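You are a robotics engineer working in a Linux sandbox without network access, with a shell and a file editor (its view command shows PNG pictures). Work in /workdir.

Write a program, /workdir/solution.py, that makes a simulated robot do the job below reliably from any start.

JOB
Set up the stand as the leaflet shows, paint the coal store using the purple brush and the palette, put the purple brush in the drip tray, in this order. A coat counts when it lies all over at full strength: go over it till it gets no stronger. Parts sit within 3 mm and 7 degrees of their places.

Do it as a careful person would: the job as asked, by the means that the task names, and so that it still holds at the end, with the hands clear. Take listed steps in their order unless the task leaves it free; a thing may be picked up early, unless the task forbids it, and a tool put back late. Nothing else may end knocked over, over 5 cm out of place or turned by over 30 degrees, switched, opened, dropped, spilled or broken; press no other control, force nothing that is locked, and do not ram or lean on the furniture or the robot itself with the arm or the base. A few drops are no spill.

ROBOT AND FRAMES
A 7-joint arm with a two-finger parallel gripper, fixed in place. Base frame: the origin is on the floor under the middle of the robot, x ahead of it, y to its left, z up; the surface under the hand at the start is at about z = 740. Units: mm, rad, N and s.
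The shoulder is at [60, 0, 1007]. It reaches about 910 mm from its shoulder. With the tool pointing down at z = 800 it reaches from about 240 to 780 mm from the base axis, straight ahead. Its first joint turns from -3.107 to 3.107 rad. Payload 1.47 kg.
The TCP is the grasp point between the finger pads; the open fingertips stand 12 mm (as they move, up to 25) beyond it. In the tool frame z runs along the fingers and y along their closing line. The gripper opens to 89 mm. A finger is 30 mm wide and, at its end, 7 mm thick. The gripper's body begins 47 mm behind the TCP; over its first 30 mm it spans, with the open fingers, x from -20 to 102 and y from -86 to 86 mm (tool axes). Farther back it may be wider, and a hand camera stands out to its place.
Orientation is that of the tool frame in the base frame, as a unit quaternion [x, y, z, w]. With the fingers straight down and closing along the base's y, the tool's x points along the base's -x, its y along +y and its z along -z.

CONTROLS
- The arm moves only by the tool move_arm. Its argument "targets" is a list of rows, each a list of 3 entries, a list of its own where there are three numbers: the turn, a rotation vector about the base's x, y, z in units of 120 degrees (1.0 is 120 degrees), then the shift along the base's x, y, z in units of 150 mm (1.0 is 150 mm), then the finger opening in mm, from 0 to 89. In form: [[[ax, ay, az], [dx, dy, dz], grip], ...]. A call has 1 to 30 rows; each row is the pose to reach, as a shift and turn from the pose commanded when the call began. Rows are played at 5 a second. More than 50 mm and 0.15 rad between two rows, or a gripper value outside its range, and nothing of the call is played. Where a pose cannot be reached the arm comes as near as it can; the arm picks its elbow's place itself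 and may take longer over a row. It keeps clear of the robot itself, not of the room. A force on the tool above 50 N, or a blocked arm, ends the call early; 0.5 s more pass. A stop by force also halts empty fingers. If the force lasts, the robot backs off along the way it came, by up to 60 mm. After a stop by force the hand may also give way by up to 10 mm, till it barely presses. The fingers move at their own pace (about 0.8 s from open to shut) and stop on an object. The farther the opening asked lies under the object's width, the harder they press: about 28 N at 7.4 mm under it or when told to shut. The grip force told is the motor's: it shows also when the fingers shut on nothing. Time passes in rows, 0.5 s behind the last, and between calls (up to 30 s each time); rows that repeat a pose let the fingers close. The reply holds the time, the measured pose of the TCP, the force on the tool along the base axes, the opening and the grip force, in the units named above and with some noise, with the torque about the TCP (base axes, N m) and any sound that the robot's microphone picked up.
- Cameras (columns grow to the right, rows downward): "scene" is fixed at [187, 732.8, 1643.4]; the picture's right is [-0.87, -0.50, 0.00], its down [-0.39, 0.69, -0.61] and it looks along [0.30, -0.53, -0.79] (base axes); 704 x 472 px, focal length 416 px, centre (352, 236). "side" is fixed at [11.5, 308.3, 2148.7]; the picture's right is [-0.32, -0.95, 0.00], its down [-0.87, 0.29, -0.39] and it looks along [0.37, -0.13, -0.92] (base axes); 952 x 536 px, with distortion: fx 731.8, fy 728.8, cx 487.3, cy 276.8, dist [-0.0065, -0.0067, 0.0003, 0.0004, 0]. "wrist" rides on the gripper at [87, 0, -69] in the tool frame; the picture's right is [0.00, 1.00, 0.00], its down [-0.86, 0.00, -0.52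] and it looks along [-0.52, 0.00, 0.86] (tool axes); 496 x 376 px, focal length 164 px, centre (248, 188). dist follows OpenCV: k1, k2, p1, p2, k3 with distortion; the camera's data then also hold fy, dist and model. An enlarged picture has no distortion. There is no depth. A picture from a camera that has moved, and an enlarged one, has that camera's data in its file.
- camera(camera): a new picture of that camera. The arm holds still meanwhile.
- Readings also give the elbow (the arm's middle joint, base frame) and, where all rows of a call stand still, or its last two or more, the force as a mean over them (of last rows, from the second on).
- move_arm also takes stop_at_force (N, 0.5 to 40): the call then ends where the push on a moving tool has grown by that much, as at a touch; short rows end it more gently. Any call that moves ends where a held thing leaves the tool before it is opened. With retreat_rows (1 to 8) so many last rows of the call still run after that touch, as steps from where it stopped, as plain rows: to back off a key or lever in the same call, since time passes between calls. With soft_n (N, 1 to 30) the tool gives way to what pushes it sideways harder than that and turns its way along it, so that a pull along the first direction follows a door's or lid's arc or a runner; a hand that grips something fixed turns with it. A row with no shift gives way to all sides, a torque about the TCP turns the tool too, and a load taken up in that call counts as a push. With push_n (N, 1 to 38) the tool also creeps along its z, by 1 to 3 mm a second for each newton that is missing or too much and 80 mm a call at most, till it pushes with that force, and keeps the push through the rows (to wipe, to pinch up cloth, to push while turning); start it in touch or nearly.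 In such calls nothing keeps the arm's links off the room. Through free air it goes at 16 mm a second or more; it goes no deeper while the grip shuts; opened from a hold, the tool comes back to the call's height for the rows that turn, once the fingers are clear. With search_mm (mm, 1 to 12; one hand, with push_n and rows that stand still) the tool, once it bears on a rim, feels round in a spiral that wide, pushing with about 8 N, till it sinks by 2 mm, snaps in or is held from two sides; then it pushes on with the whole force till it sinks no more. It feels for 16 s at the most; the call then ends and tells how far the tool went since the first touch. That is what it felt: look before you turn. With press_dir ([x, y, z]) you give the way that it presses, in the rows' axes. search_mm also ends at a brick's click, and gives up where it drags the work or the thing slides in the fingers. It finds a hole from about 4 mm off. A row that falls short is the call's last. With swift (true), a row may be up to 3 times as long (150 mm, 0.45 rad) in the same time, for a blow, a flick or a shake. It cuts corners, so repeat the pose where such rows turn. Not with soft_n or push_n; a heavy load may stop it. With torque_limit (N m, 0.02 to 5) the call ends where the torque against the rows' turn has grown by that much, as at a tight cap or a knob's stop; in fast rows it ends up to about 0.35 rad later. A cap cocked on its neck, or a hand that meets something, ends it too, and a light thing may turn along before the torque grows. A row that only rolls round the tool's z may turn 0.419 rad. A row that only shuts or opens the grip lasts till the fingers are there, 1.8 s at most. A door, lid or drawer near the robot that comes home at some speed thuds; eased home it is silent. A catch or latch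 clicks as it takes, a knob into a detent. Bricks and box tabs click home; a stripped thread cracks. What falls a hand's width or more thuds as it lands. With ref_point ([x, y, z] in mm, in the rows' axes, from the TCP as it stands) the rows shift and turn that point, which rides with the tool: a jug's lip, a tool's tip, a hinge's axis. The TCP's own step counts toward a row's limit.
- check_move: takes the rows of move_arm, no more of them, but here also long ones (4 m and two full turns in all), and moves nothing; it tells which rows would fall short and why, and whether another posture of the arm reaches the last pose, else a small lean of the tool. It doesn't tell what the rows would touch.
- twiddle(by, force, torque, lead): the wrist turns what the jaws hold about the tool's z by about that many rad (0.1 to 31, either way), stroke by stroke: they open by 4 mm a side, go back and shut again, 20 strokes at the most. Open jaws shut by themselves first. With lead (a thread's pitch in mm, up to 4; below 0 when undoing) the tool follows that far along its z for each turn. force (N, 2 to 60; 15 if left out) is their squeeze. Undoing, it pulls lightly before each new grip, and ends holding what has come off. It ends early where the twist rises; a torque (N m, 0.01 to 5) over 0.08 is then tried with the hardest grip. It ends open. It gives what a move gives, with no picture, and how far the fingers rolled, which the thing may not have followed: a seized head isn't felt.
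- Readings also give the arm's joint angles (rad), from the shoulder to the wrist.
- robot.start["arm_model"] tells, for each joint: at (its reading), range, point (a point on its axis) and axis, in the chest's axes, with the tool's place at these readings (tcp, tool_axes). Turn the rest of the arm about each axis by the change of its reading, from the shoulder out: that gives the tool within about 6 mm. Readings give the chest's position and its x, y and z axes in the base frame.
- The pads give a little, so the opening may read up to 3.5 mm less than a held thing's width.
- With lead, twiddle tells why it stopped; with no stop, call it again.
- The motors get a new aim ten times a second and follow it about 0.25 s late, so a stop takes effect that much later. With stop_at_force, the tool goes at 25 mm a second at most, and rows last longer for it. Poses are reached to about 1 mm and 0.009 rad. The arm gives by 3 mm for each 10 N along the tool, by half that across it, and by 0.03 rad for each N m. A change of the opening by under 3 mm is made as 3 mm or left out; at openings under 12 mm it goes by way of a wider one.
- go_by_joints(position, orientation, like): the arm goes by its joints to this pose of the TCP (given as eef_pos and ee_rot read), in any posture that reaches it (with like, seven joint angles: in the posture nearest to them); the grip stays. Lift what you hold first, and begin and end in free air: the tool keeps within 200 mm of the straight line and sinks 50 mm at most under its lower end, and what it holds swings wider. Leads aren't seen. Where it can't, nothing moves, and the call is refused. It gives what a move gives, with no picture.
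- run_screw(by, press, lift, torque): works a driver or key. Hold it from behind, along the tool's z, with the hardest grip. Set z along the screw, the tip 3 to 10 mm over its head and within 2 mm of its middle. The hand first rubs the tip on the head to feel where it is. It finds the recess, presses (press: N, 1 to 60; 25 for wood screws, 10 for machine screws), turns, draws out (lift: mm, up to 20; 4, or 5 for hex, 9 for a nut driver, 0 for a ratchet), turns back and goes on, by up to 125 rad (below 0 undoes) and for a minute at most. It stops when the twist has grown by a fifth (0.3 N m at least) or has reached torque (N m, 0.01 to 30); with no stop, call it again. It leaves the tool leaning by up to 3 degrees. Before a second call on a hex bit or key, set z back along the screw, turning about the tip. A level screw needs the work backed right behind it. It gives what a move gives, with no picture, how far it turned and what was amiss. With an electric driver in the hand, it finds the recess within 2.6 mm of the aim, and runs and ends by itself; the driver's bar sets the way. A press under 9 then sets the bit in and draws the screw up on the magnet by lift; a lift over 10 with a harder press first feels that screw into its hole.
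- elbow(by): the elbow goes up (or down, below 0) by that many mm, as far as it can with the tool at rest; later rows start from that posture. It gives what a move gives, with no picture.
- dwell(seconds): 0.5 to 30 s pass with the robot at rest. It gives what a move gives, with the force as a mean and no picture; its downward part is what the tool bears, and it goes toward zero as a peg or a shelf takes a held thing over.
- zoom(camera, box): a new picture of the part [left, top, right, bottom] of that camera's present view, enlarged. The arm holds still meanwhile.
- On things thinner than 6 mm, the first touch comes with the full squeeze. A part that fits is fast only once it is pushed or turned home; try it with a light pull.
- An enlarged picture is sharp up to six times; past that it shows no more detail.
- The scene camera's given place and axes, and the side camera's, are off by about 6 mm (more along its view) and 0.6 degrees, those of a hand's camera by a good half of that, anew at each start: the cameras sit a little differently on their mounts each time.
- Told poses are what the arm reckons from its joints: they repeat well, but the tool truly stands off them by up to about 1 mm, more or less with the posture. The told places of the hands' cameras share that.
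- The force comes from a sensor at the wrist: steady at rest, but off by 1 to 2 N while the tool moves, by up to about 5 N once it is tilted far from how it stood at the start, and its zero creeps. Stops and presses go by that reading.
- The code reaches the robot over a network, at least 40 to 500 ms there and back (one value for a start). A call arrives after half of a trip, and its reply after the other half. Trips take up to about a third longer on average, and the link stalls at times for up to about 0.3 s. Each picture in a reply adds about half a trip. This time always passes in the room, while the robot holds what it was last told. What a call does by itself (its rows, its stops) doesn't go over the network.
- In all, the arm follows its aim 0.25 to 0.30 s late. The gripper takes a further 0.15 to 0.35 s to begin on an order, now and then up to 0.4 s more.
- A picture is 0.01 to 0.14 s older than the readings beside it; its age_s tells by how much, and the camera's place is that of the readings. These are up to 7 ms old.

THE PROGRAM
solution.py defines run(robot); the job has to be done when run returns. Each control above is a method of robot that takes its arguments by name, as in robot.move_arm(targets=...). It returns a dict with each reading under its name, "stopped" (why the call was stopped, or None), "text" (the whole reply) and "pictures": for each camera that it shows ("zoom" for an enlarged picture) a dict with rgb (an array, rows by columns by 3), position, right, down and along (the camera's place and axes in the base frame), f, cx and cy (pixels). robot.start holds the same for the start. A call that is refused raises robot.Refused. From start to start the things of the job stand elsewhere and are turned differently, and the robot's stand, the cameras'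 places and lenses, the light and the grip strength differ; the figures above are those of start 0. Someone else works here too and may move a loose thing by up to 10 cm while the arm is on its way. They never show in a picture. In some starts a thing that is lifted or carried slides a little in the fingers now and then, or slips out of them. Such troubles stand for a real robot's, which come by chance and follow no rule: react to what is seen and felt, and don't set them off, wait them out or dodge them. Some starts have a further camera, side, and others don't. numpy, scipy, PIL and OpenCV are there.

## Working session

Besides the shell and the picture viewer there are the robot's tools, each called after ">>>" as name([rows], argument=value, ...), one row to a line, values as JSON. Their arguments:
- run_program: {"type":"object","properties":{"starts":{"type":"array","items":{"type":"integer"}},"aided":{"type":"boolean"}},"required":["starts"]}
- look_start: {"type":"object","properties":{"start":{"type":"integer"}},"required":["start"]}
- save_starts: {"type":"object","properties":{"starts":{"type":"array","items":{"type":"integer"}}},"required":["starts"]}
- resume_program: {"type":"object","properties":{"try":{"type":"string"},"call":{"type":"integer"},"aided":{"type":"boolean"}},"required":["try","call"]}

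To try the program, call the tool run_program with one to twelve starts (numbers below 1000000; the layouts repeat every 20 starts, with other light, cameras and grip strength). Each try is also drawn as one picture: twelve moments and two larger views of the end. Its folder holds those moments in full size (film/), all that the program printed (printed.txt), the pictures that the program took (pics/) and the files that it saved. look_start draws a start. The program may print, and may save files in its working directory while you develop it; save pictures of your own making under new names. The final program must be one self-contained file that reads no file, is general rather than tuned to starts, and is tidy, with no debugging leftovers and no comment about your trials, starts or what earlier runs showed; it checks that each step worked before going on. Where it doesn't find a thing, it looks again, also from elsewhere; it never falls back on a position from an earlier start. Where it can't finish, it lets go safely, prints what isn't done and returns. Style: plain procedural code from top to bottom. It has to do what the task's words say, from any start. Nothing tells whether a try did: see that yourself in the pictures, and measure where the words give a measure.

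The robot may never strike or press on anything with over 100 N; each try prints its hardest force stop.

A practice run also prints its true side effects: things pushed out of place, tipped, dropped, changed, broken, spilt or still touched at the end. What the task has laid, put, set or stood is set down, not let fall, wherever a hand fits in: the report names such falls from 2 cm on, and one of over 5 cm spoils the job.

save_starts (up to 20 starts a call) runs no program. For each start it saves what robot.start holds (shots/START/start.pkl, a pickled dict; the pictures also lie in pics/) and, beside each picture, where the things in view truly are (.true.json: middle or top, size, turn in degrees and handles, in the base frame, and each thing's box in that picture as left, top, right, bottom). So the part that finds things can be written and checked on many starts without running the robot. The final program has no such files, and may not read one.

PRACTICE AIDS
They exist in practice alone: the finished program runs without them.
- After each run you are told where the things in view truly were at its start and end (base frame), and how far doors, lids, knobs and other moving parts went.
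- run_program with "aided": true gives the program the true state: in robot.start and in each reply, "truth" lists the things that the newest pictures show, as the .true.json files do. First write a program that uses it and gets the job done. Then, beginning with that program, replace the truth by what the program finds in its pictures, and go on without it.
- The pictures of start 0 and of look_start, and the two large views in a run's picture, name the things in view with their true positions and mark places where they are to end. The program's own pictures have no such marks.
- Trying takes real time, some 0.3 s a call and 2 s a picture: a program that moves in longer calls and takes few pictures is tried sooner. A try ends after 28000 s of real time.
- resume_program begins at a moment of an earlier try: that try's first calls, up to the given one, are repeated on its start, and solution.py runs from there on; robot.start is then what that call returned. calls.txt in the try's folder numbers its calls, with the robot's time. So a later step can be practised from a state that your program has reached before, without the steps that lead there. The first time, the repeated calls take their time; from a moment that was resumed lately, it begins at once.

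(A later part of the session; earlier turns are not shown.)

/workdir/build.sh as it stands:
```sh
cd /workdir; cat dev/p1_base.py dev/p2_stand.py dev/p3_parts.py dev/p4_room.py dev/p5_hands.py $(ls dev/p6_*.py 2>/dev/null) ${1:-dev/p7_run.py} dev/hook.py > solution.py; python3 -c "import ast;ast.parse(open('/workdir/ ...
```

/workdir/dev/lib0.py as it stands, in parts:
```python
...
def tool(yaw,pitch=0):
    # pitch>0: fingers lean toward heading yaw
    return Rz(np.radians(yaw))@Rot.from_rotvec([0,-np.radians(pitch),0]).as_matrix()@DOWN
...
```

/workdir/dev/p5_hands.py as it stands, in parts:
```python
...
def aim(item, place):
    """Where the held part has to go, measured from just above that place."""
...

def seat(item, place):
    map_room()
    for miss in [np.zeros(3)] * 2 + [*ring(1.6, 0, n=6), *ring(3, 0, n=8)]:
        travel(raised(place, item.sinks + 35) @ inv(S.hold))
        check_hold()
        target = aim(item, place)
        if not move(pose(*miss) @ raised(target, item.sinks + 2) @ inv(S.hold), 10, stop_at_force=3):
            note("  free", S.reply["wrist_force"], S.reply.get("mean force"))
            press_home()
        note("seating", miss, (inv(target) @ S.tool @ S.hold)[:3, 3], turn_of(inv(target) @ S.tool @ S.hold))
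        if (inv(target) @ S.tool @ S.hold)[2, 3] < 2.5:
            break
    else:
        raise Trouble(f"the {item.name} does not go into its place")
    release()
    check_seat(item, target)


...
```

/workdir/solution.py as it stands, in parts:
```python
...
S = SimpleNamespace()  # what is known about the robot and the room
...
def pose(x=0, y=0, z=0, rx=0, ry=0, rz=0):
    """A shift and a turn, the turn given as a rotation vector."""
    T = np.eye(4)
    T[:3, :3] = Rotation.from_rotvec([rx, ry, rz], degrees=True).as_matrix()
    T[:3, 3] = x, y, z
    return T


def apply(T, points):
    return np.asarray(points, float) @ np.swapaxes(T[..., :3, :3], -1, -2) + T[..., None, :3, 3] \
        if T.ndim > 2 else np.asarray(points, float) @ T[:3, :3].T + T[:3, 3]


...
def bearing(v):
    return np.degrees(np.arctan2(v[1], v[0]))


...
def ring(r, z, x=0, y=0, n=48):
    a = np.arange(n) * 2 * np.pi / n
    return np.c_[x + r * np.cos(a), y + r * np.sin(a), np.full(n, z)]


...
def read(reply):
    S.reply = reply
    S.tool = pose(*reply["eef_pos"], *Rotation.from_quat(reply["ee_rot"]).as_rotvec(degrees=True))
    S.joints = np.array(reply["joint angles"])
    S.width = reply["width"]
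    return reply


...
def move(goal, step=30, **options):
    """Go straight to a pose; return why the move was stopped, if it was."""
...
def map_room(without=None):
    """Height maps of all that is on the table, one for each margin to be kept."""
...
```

```bash
cd /workdir && cat dev/p6_paint.py dev/p7_run.py dev/hook.py; cat lg.sh; cat resume.txt
```

```text
# ---------------------------------------------------------------- painting

PAINT_TOP = 18  # of the paint on the palette
TRAY_FLOOR = 4
WALL = pose(y=-29.5, rx=90)  # in the store's frame: x to the right, y up, z out of the taped gable
STROKES = (42, 32.5, 23, 13.5)  # their heights on the gable


def brush_pose(frame, tip, heading, pitch):
    """The brush with its tip at a point of a frame, pointing along heading and down by pitch."""
    return frame @ pose(*tip, rz=heading) @ pose(ry=90 + pitch) @ pose(z=-150)


def on_wall(x, z, depth):
    """The brush at the gable. Strokes run square to the stand, which keeps the store from turning."""
    foot = (inv(S.stand) @ S.store.T @ WALL)[:3, 3]
    return brush_pose(S.stand, foot + [x, depth, z], 90, 15)


def easiest(places, lift):
    """Of several places for the held thing, the one that is easiest for the arm."""
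    costs = posture_costs(np.array(places) @ inv(S.hold), hand_points(int(S.width)), lift) + 0.05 * np.arange(len(places))
    note("easiest", costs)
    if np.isinf(costs.min()):
        raise Trouble(f"the {S.held.name} cannot be brought there")
    return places[costs.argmin()]


def plan_painting(item):
    map_room(item)
    return plan(item, [on_wall(0, min(STROKES), 0)])


def take_brush():
    if S.held is None:
        take(S.brush, make_ready(located(S.brush), plan_painting))
        move(raised(S.tool, 50))
        check_hold()


def bristle_redness():
    points = apply(S.tool @ S.hold, block(1, 3, 140, 146))
    colour = colour_at([photo(points, 25)], points) - S.wood
    note("bristles", colour)
    return colour[1]


def load_brush():
    """Touch the paint on the palette, each time a little more firmly, till the bristles are red."""
    map_room()
    back = bearing((inv(S.palette.T) @ S.stand)[:, 1])
    place = easiest([brush_pose(S.palette.T, (0, 0, PAINT_TOP), back + turn, pitch) for pitch in (45, 35) for turn in (0, 10)], 30)
    travel(raised(place, 20) @ inv(S.hold))
    for press in (0.6, 1, 1.4):
        check_hold()
        move(raised(place, 5) @ inv(S.hold), 10, stop_at_force=2)
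        move(raised(place, -2 * press) @ inv(S.hold), 0.4, stop_at_force=1)
        note('touch', apply(inv(S.palette.T) @ S.tool @ S.hold, [0, 0, 150]), S.reply['wrist_force'])
        move(raised(S.tool, -press))
        note('dip', apply(inv(S.palette.T) @ S.tool @ S.hold, [0, 0, 150]), S.reply['wrist_force'])
        move(raised(place, 20) @ inv(S.hold))
        redness = bristle_redness()
        if redness > 0.55:
            break
    if redness < 0.3:
        raise Trouble("the brush takes no paint")


def stroke(z, end, depth):
    """Brush from the gable's middle to both its sides and back, at one height."""
    travel(on_wall(0, z, -20) @ inv(S.hold))
    check_hold()
    across = np.r_[np.linspace(0, -end, 9), -end, np.linspace(-end, end, 17), end, np.linspace(end, 0, 9)]
    course = [(0, -10), (0, -5), (0, -2), (0, -0.5), *[(x, depth) for x in across], (0, -5), (0, -20), (0, -20)]
    for k in range(0, len(course), 30):
        stopped = play([(np.zeros(3), (on_wall(x, z, d) @ inv(S.hold) - S.tool)[:3, 3]) for x, d in course[k:k + 30]])
        if stopped:
            raise Trouble(stopped)


def wall_redness():
    """Measure where the store stands and, always from the same place, how red each square of the gable is."""
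    if S.view is None:
        if not (pic := look_at_gable(S.store.T)):
            raise Trouble("the coal store's gable cannot be seen")
        S.view = S.tool
    else:
        map_room()
        travel(S.view)
        pic = photo(apply(S.store.T, GABLE), 15)
    T = S.store.T
    S.store.T, share = fit(STORE, T, [pic], (1.5, 1.5, 0.5, 0.3, 0.3, 3), blockers=blockers_of(S.store, T[:3, 3]))
    note('store', share, (inv(T) @ S.store.T)[:3, 3], turn_of(inv(T) @ S.store.T))
    note_truth(S.store)
    if share < 0.35:
        S.store.T, S.store.done = None, False
        raise Trouble("the coal store is no longer in its place")
    pics = pic, photo(apply(T, GABLE), 15)
    image = np.mean([plan_view(pic, S.store.T @ WALL, np.arange(-16, 16, 0.25), np.arange(12, 44, 0.25), 0)[0] for pic in pics], 0)
    debug_wall(pic)
    return log_colour(cv2.resize(image, (4, 4), interpolation=cv2.INTER_AREA))[..., 1]


def paint():
    """Give the gable coat after coat, till it is red all over and gets no stronger."""
    take_brush()
    redness, depth = wall_redness(), 1.2
    if S.bare is None:
        S.bare = redness
    for _ in range(5):
        for z, end in zip(STROKES, (16, -16, 16, -16)):
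            load_brush()
            stroke(z, end, depth)
        before, redness = redness, wall_redness()
        coat = redness - S.bare
        note("coat", np.median(coat), coat.min(), "gain", (redness - before).max(), "\n", coat[::-1])
        if coat.min() < max(0.12, 0.65 * np.median(coat)):
            depth = min(depth + 0.3, 2.1)
        elif (redness - before).max() < 0.25 * np.median(coat):
            S.painted = True
            return square_store()
    raise Trouble("the coat does not come to full strength")


def square_store():
    """If the strokes have turned the store in its socket, a stroke without depth turns it back."""
    for depth in (0, 0.4, 0.8):
        if abs(bearing((inv(S.stand) @ S.store.T)[:, 0])) > 2.5:
            stroke(STROKES[-1], 16, depth)
            wall_redness()


def lay_brush():
    """Lay the purple brush in the middle of the drip tray."""
    def place():
        map_room(S.tray)
        return easiest([S.tray.T @ pose(rz=turn) @ pose(z=TRAY_FLOOR + 5) @ S.brush.rests[0] for turn in (0, 180)], 70)

    def lies_there():
        return S.brush.T is not None and (abs(apply(inv(S.tray.T) @ S.brush.T, [[0, 0, 0], [0, 0, 150]])) < [86, 21, 13]).all()

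    located(S.tray)
    if not lies_there():
        take_brush()
        goal = raised(place(), 70)
        map_room()
        travel(goal @ inv(S.hold))
        check_hold()
        confirm(S.tray, 8)
        set_down(raised(place(), -5))
        confirm(S.brush, 5)
    S.brush.done = lies_there()
    note("in tray", apply(inv(S.tray.T) @ S.brush.T, [[0, 0, 0], [0, 0, 150]]))
    if not S.brush.done:
        raise Trouble("the purple brush does not lie in the tray")

# ---------------------------------------------------------------- the job

SURVEY = (-300, -120), (-200, 60), (-70, -130), (70, 60), (200, -120), (300, 40)


def get_ready(robot):
    S.robot, S.mount, S.grip, S.held = robot, NOMINAL_CAMERA, 89, None
    S.view, S.bare, S.inspected, S.painted = None, None, False, False
    read(robot.start)
    learn_arm(robot.start)
    list_things()
    find_stand()
    near = calibrate()
    S.first_look = pics = survey(SURVEY)
    S.wood = colour_at(pics, apply(S.stand, np.linspace([-140, -72, STAND_TOP], [140, -72, STAND_TOP])))
    find_leaflet(pics + near)
    for item in S.things:
        locate(item, pics)


def look_again(troubles):
    """Survey the table again, every other time from new places, and find what is not where it was."""
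    rise()
    if S.held is None:
        fingers(89)
    pics = survey(np.add(SURVEY, apply(pose(rz=70 * troubles), [0 if troubles % 2 else 45, 0, 0])[:2]))
    for item in S.things:
        if item.T is not None and not item.done and likeness(item, item.T, pics, item.dropped)[1] < 0.42:
            note("gone?", item.name)
            item.T = None
    for item in S.things:
        if item.T is None and item is not S.held:
            locate(item, pics)


def next_part(left):
    """Within a step the order is free: a fallen part is cleared away first, and one that is hard to get at
    waits till others have made room."""
    efforts = []
    left = sorted(left, key=lambda item: not item.dropped)
    for item in left:
        effort = 0 if len(left) == 1 else np.inf if item.T is None else plan_seating(item).cost
        efforts.append(effort if effort < 7 or item.T is None else min(effort, plan_fetching(item).cost, 99))
        if efforts[-1] < (99 if item.dropped else 7):
            return located(item)
    return located(left[np.argmin(efforts)])


def put_in_place(item):
    way = make_ready(item, plan_store if item is S.store else plan_seating)
    take(item, way)
    seat(item, way.place)
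    if item is S.store and (pic := look_at_gable(item.T)) and not is_tape(pic, item.T):
        item.done = False
        raise Trouble("the taped gable is not at the front")


def next_step():
    for step in S.steps:
        if left := [item for item in step if not item.done]:
            return put_in_place(next_part(left))
    if not S.inspected:
        return inspect_stand()
    lay_brush() if S.painted else paint()


def work():
    """Take step after step. After a trouble, get clear, see where things are now, and go on from there."""
    troubles = 0
    for _ in range(50):
        try:
            checkpoint(troubles)
            if any(item.T is None and item is not S.held for item in S.things):
                look_again(troubles)
            if troubles == 3:
                inspect_stand()
            next_step()
            troubles = 0
        except Trouble as trouble:
            note("TROUBLE", trouble)
            troubles += 1
            if troubles == 7:
                raise
            if S.held is not S.brush or troubles > 1 or not S.store.done:
                S.inspected = False
                get_clear()
        if S.brush.done:
            return rise()
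    raise Trouble("too much went wrong")


def run(robot):
    try:
        get_ready(robot)
        work()
    except Trouble as trouble:
        left = [f"put the {item.name} in place" for item in S.parts if not item.done]
        left += ["paint the gable"] * (not S.painted) + ["lay the purple brush in the tray"] * (not S.brush.done)
        print(f"Stopped, as {trouble}. Not done: {', '.join(left)}.")
        note("GAVE UP", trouble)
        if S.held is not None:
            get_clear()
        rise()



import pickle, time, os
np.set_printoptions(precision=2, suppress=True, linewidth=200)
_log = []
def note(*a):
    with open("log.txt", "a") as f:
        print(f"[{S.reply.get('clock')}]", *[round(float(v), 2) if isinstance(v, (float, np.floating)) else v for v in a], file=f)
def debug_fit(item, T, pic):
    k = 2
    im = cv2.resize(pic.rgb, None, fx=k, fy=k, interpolation=cv2.INTER_CUBIC)[..., ::-1].copy()
    for u, v in seen_edges(item.shape, T, pic)[1]:
        cv2.circle(im, (int(((u + .5) * k - .5) * 16), int(((v + .5) * k - .5) * 16)), 14, (0, 255, 0), -1, cv2.LINE_AA, 4)
    _log.append(1)
    note('   fit picture', len(_log))
    cv2.imwrite(f"fit{len(_log):03d}_{item.name.replace(' ', '_')}.jpg", im)
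    tr = [t for t in S.reply.get("truth", [])]
    pickle.dump(dict(name=item.name, T=T, pic=SimpleNamespace(**{k: v for k, v in vars(pic).items() if k != "clear"}), stand=S.stand, held=S.held is item, width=S.width, truth=tr), open(f"fit{len(_log):03d}.pkl", "wb"))

def note_truth(item):
    if "truth" not in S.reply: return
    S.reply = S.robot.dwell(seconds=0.5)
    key = {"brown pot": "brown", "red pot": "red paint", "cream pot": "cream", "grey pot": "grey", "red brush": "round brush"}.get(item.name, item.name)
    for t in S.reply.get("truth", []):
        if key in t["name"]:
            c = apply(inv(S.stand), t.get("centre", t.get("top")))
            note("      TRUTH", t["name"], c, "yaw", (t.get("yaw", 0) - bearing(S.stand[:, 0]) + 180) % 360 - 180, "tilt", t.get("tilt"), "foot", t.get("foot_top_z"))
_where = {}
class _Count:
    def __init__(self, robot, n=0):
        self._r, self.n, self.start, self.Refused = robot, n, robot.start, robot.Refused
    def __getattr__(self, name):
        f = getattr(self._r, name)
        def g(**k):
            self.n += 1
            r = f(**k)
            for t in r.get("truth", []):
                if "centre" in t and (S.held is None or norm(np.subtract(t["centre"], r.get("eef_pos", S.tool[:3, 3]))) > 90) and hasattr(S, "stand"):
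                    known = _where.setdefault(t["name"], [])
                    c = np.array(t["centre"])
                    if all(norm(c - k0) > 6 for k0 in known):
                        if len(known) >= (2 if t["name"] in ("thimble cup", "red round brush") else 1) and (norm(c[:2] - r.get("eef_pos", S.tool[:3, 3])[:2]) > 30 or S.held is None or c[2] < S.tool[2, 3] - 60):
                            note("      AT", t["name"], apply(inv(S.stand), c), "tilt", t.get("tilt"), "hand", apply(inv(S.stand), r.get("eef_pos", S.tool[:3, 3])))
                        known.append(c)
            return r
        return g
def _plain(pics):
    return [SimpleNamespace(**{k: v for k, v in vars(p).items() if k != "clear"}) for p in pics]
def checkpoint(label):
    if hasattr(S.robot, "n"):
        note("CHECKPOINT", S.robot.n, label)
        pickle.dump({k: v for k, v in vars(S).items() if k not in ("robot", "layer", "maps", "first_look")}, open(f"state{S.robot.n}.pkl", "wb"))
        if not os.path.exists("first.pkl") and hasattr(S, "first_look"): pickle.dump(_plain(S.first_look), open("first.pkl", "wb"))
_run, _get_ready = run, get_ready
def get_ready(robot):
    if robot.start["clock"] > 1:
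        states = [(line.split(), pickle.load(open("/workdir/runs/%s/state%s.pkl" % tuple(line.split()), "rb"))) for line in open("/workdir/resume.txt") if line.strip()]
        (folder, n), state = min(states, key=lambda s: norm(s[1]["joints"] - robot.start["joint angles"]) + 0.001 * abs(s[1]["reply"]["clock"] - robot.start["clock"]))
        S.view, S.bare, S.painted, S.inspected = None, None, False, False
        vars(S).update(state)
        S.robot = _Count(robot, int(n))
        first = f"/workdir/runs/{folder}/first.pkl"
        S.first_look = pickle.load(open(first, "rb")) if os.path.exists(first) else pickle.load(open(f"/workdir/sv/{folder.split('start')[1]}.pkl", "rb"))["pics"]
        old, held = S.things, S.held
        list_things()
        for item, was in zip(S.things, old):
            item.T, item.done, item.dropped = was.T, was.done, getattr(was, "dropped", False)
            item.doubted = getattr(was, "doubted", False)
            item.home = was.home if hasattr(was, "home") else None
        if not hasattr(old[0], "home"):
            for item in S.things:
                if item.shape is BRUSH:
                    T, item.T = item.T, None
                    locate(item, S.first_look); item.T = T
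        S.held = next((item for item, was in zip(S.things, old) if was is held), None)
        read(robot.start)
        if int(folder[:3]) < 38: find_leaflet(S.first_look)
        note("RESUMED", folder, n)
    else:
        _get_ready(_Count(robot))
def debug_wall(pic):
    _log.append(1)
    im = plan_view(pic, S.store.T @ pose(y=-29, rx=90), np.arange(-28, 28, 0.2), np.arange(-2, 70, 0.2), 0)[0][::-1]
    cv2.imwrite(f'w_{len(_log):03d}.png', im[..., ::-1])
    pickle.dump((SimpleNamespace(**{k: v for k, v in vars(pic).items() if k != "clear"}), S.store.T, S.wood), open(f'w_{len(_log):03d}.pkl', 'wb'))
grep -v -E "candidate|calibration|fit picture|leaflet" /workdir/runs/$1/log.txt | tail -n +3
039_start18 377
```

```bash
cd /workdir && cat dev/edit.py && python3 - <<'E'
import re
p='dev/p5_hands.py'
s=open(p).read()
s=s.replace('''def seat(item, place):
    map_room()
    for miss in [np.zeros(3)] * 2 + [*ring(1.6, 0, n=6), *ring(3, 0, n=8)]:
''','''def seat(item, place):
    """Lower the held part into its socket. If it bears on the rim, try again a little off, first along the line of sight."""
    map_room()
    for miss in [(0, 0, 0), (0, 0, 0), (1.5, 0, 0), (-1.5, 0, 0), (0, 1.5, 0), (0, -1.5, 0), (3, 0, 0), (-3, 0, 0), *ring(2.4, 0, n=8)]:
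''')
s=s.replace('''        target = aim(item, place)
        if not move(pose(*miss) @ raised''','''        target = aim(item, place)
        miss = apply(pose(rz=bearing(S.tool[:, 1]) - 90), miss)
        if not move(pose(*miss) @ raised''')
open(p,'w').write(s)
E
sh build.sh; grep -n "def seat" -A 20 solution.py
```

```text
def sub(path, old, new, count=1):
    s=open(path).read()
    assert old in s, (path, old[:60])
    open(path,'w').write(s.replace(old,new) if count==0 else s.replace(old,new,count))
def between(path, a, b, new):
    s=open(path).read()
    i=s.index(a); j=s.index(b,i) if b else len(s)
    open(path,'w').write(s[:i]+new+s[j:])
1300:def seat(item, place):
1301-    """Lower the held part into its socket. If it bears on the rim, try again a little off, first along the line of sight."""
1302-    map_room()
1303-    for miss in [(0, 0, 0), (0, 0, 0), (1.5, 0, 0), (-1.5, 0, 0), (0, 1.5, 0), (0, -1.5, 0), (3, 0, 0), (-3, 0, 0), *ring(2.4, 0, n=8)]:
1304-        travel(raised(place, item.sinks + 35) @ inv(S.hold))
1305-        check_hold()
1306-        target = aim(item, place)
1307-        miss = apply(pose(rz=bearing(S.tool[:, 1]) - 90), miss)
1308-        if not move(pose(*miss) @ raised(target, item.sinks + 2) @ inv(S.hold), 10, stop_at_force=3):
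1309-            note("  free", S.reply["wrist_force"], S.reply.get("mean force"))
1310-            press_home()
1311-        note("seating", miss, (inv(target) @ S.tool @ S.hold)[:3, 3], turn_of(inv(target) @ S.tool @ S.hold))
1312-        if (inv(target) @ S.tool @ S.hold)[2, 3] < 2.5:
1313-            break
1314-    else:
1315-        raise Trouble(f"the {item.name} does not go into its place")
1316-    release()
1317-    check_seat(item, target)
1318-
1319-
1320-def check_seat(item, target):
```

>>> run_program(starts=[26], aided=true)

```text
start 26: the program ran to its end; ended at 1037 s after 607 calls; force stops 0; side effects: none; picture: runs/044_start26/film.png
truly, at the start (base frame, mm): stubby brown paint pot middle [195.0, 406.0, 775.0], turned -95.0 degrees; stubby red paint pot middle [596.0, 333.0, 775.0], turned 61.0 degrees; stubby cream paint pot middle [117.0, 407.0, 775.0], turned -135.0 degrees; stubby grey paint pot middle [451.0, 536.0, 775.0], turned 16.0 degrees; thimble cup middle [280.0, 198.0, 753.0], turned 80.0 degrees; thimble cup middle [606.0, 131.0, 753.0], turned 73.0 degrees; brush washing beaker middle [271.0, 454.0, 764.0], turned 136.0 degrees; dabbing sponge middle [397.0, 504.0, 755.0], turned -171.0 degrees; wooden painting handle middle [520.0, 7.0, 768.0], turned -70.0 degrees; model cradle middle [712.0, 112.0, 747.0], turned 46.0 degrees; coal store middle [675.0, 224.0, 774.0], turned -28.0 degrees; palette middle [584.0, -30.0, 749.0], turned 81.0 degrees; red round brush middle [290.0, 250.0, 756.0], turned 46.0 degrees; red round brush middle [320.0, 280.0, 756.0], turned 46.0 degrees; purple brush middle [465.0, 134.0, 756.0], turned 46.0 degrees; drip tray top [414.0, 102.0, 744.0], turned -45.0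 degrees
truly, at the end (base frame, mm): stubby brown paint pot middle [451.0, 387.0, 783.0], turned -99.0 degrees; stubby red paint pot middle [493.0, 344.0, 783.0], turned 137.0 degrees; stubby cream paint pot middle [535.0, 302.0, 783.0], turned -88.0 degrees; stubby grey paint pot middle [577.0, 259.0, 783.0], turned 16.0 degrees; thimble cup middle [382.0, 370.0, 767.0], turned 80.0 degrees; thimble cup middle [350.0, 337.0, 767.0], turned 133.0 degrees; brush washing beaker middle [412.0, 310.0, 776.0], turned 150.0 degrees; dabbing sponge middle [419.0, 418.0, 769.0], turned 135.0 degrees; wooden painting handle middle [448.0, 257.0, 774.0], turned -46.0 degrees; model cradle middle [449.0, 257.0, 800.0], turned -46.0 degrees; coal store middle [450.0, 258.0, 837.0], turned -46.0 degrees; palette middle [500.0, 222.0, 765.0], turned 135.0 degrees; red round brush middle [576.0, 202.0, 819.0], turned 85.0 degrees; red round brush middle [537.0, 162.0, 819.0], turned 90.0 degrees; purple brush middle [415.0, 101.0, 749.0], turned 43.0 degrees; drip tray top [415.0, 101.0, 744.0], turned -45.0 degrees
```

```bash
cd /workdir; grep -E "TROUBLE|gone|GAVE|seating|in tray|coat" runs/044_start26/log.txt; cat runs/044_start26/printed.txt | tail -5
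```

```text
[113.3] seating [0. 0. 0.] [0.   0.46 0.7 ] [-0.03 -0.14  0.2 ]
[152.2] seating [0. 0. 0.] [-0.68 -0.22  0.07] [-0.13 -0.23  0.05]
[180.7] TROUBLE the cream pot slipped out of the fingers
[312.7] seating [0. 0. 0.] [-0.62  0.36  0.65] [-0.03 -0.07 -0.35]
[355.8] seating [0. 0. 0.] [-0.56 -0.43  0.68] [ 0.05 -0.13 -0.02]
[387.1] seating [0. 0. 0.] [-0.03  0.48  0.38] [-0.18  0.23  0.13]
[422.6] seating [0. 0. 0.] [-0.35 -0.49  0.12] [ 0.21  0.17 -0.02]
[456.3] seating [0. 0. 0.] [-0.53 -0.39 -0.56] [-0.07 -0.06  0.03]
[488.2] seating [0. 0. 0.] [0.04 0.62 0.43] [ 0.03 -0.12 -0.39]
[520.0] seating [0. 0. 0.] [-0.87 -0.05 -0.15] [-0.27  0.39  0.32]
[529.5] TROUBLE the handle is turned otherwise than it seemed
[566.7] seating [0. 0. 0.] [-0.36  0.1  -0.26] [-0.3   0.18 -0.26]
[603.2] seating [0. 0. 0.] [-0.37  0.29 -0.57] [0.22 0.21 0.07]
[635.1] seating [0. 0. 0.] [-0.09  0.25  0.82] [ 0.24 -0.05 -0.39]
[689.1] seating [0. 0. 0.] [ 0.04 -0.64  0.28] [-0.03 -0.15 -0.12]
[741.0] seating [0. 0. 0.] [-0.24 -0.06 -0.1 ] [-0.33 -0.18 -0.03]
[906.9] coat 0.44 0.4 gain 0.47 
[1023.1] coat 0.4 0.36 gain 0.02 
[1034.5] in tray [[-74.    -0.08   8.71]
```

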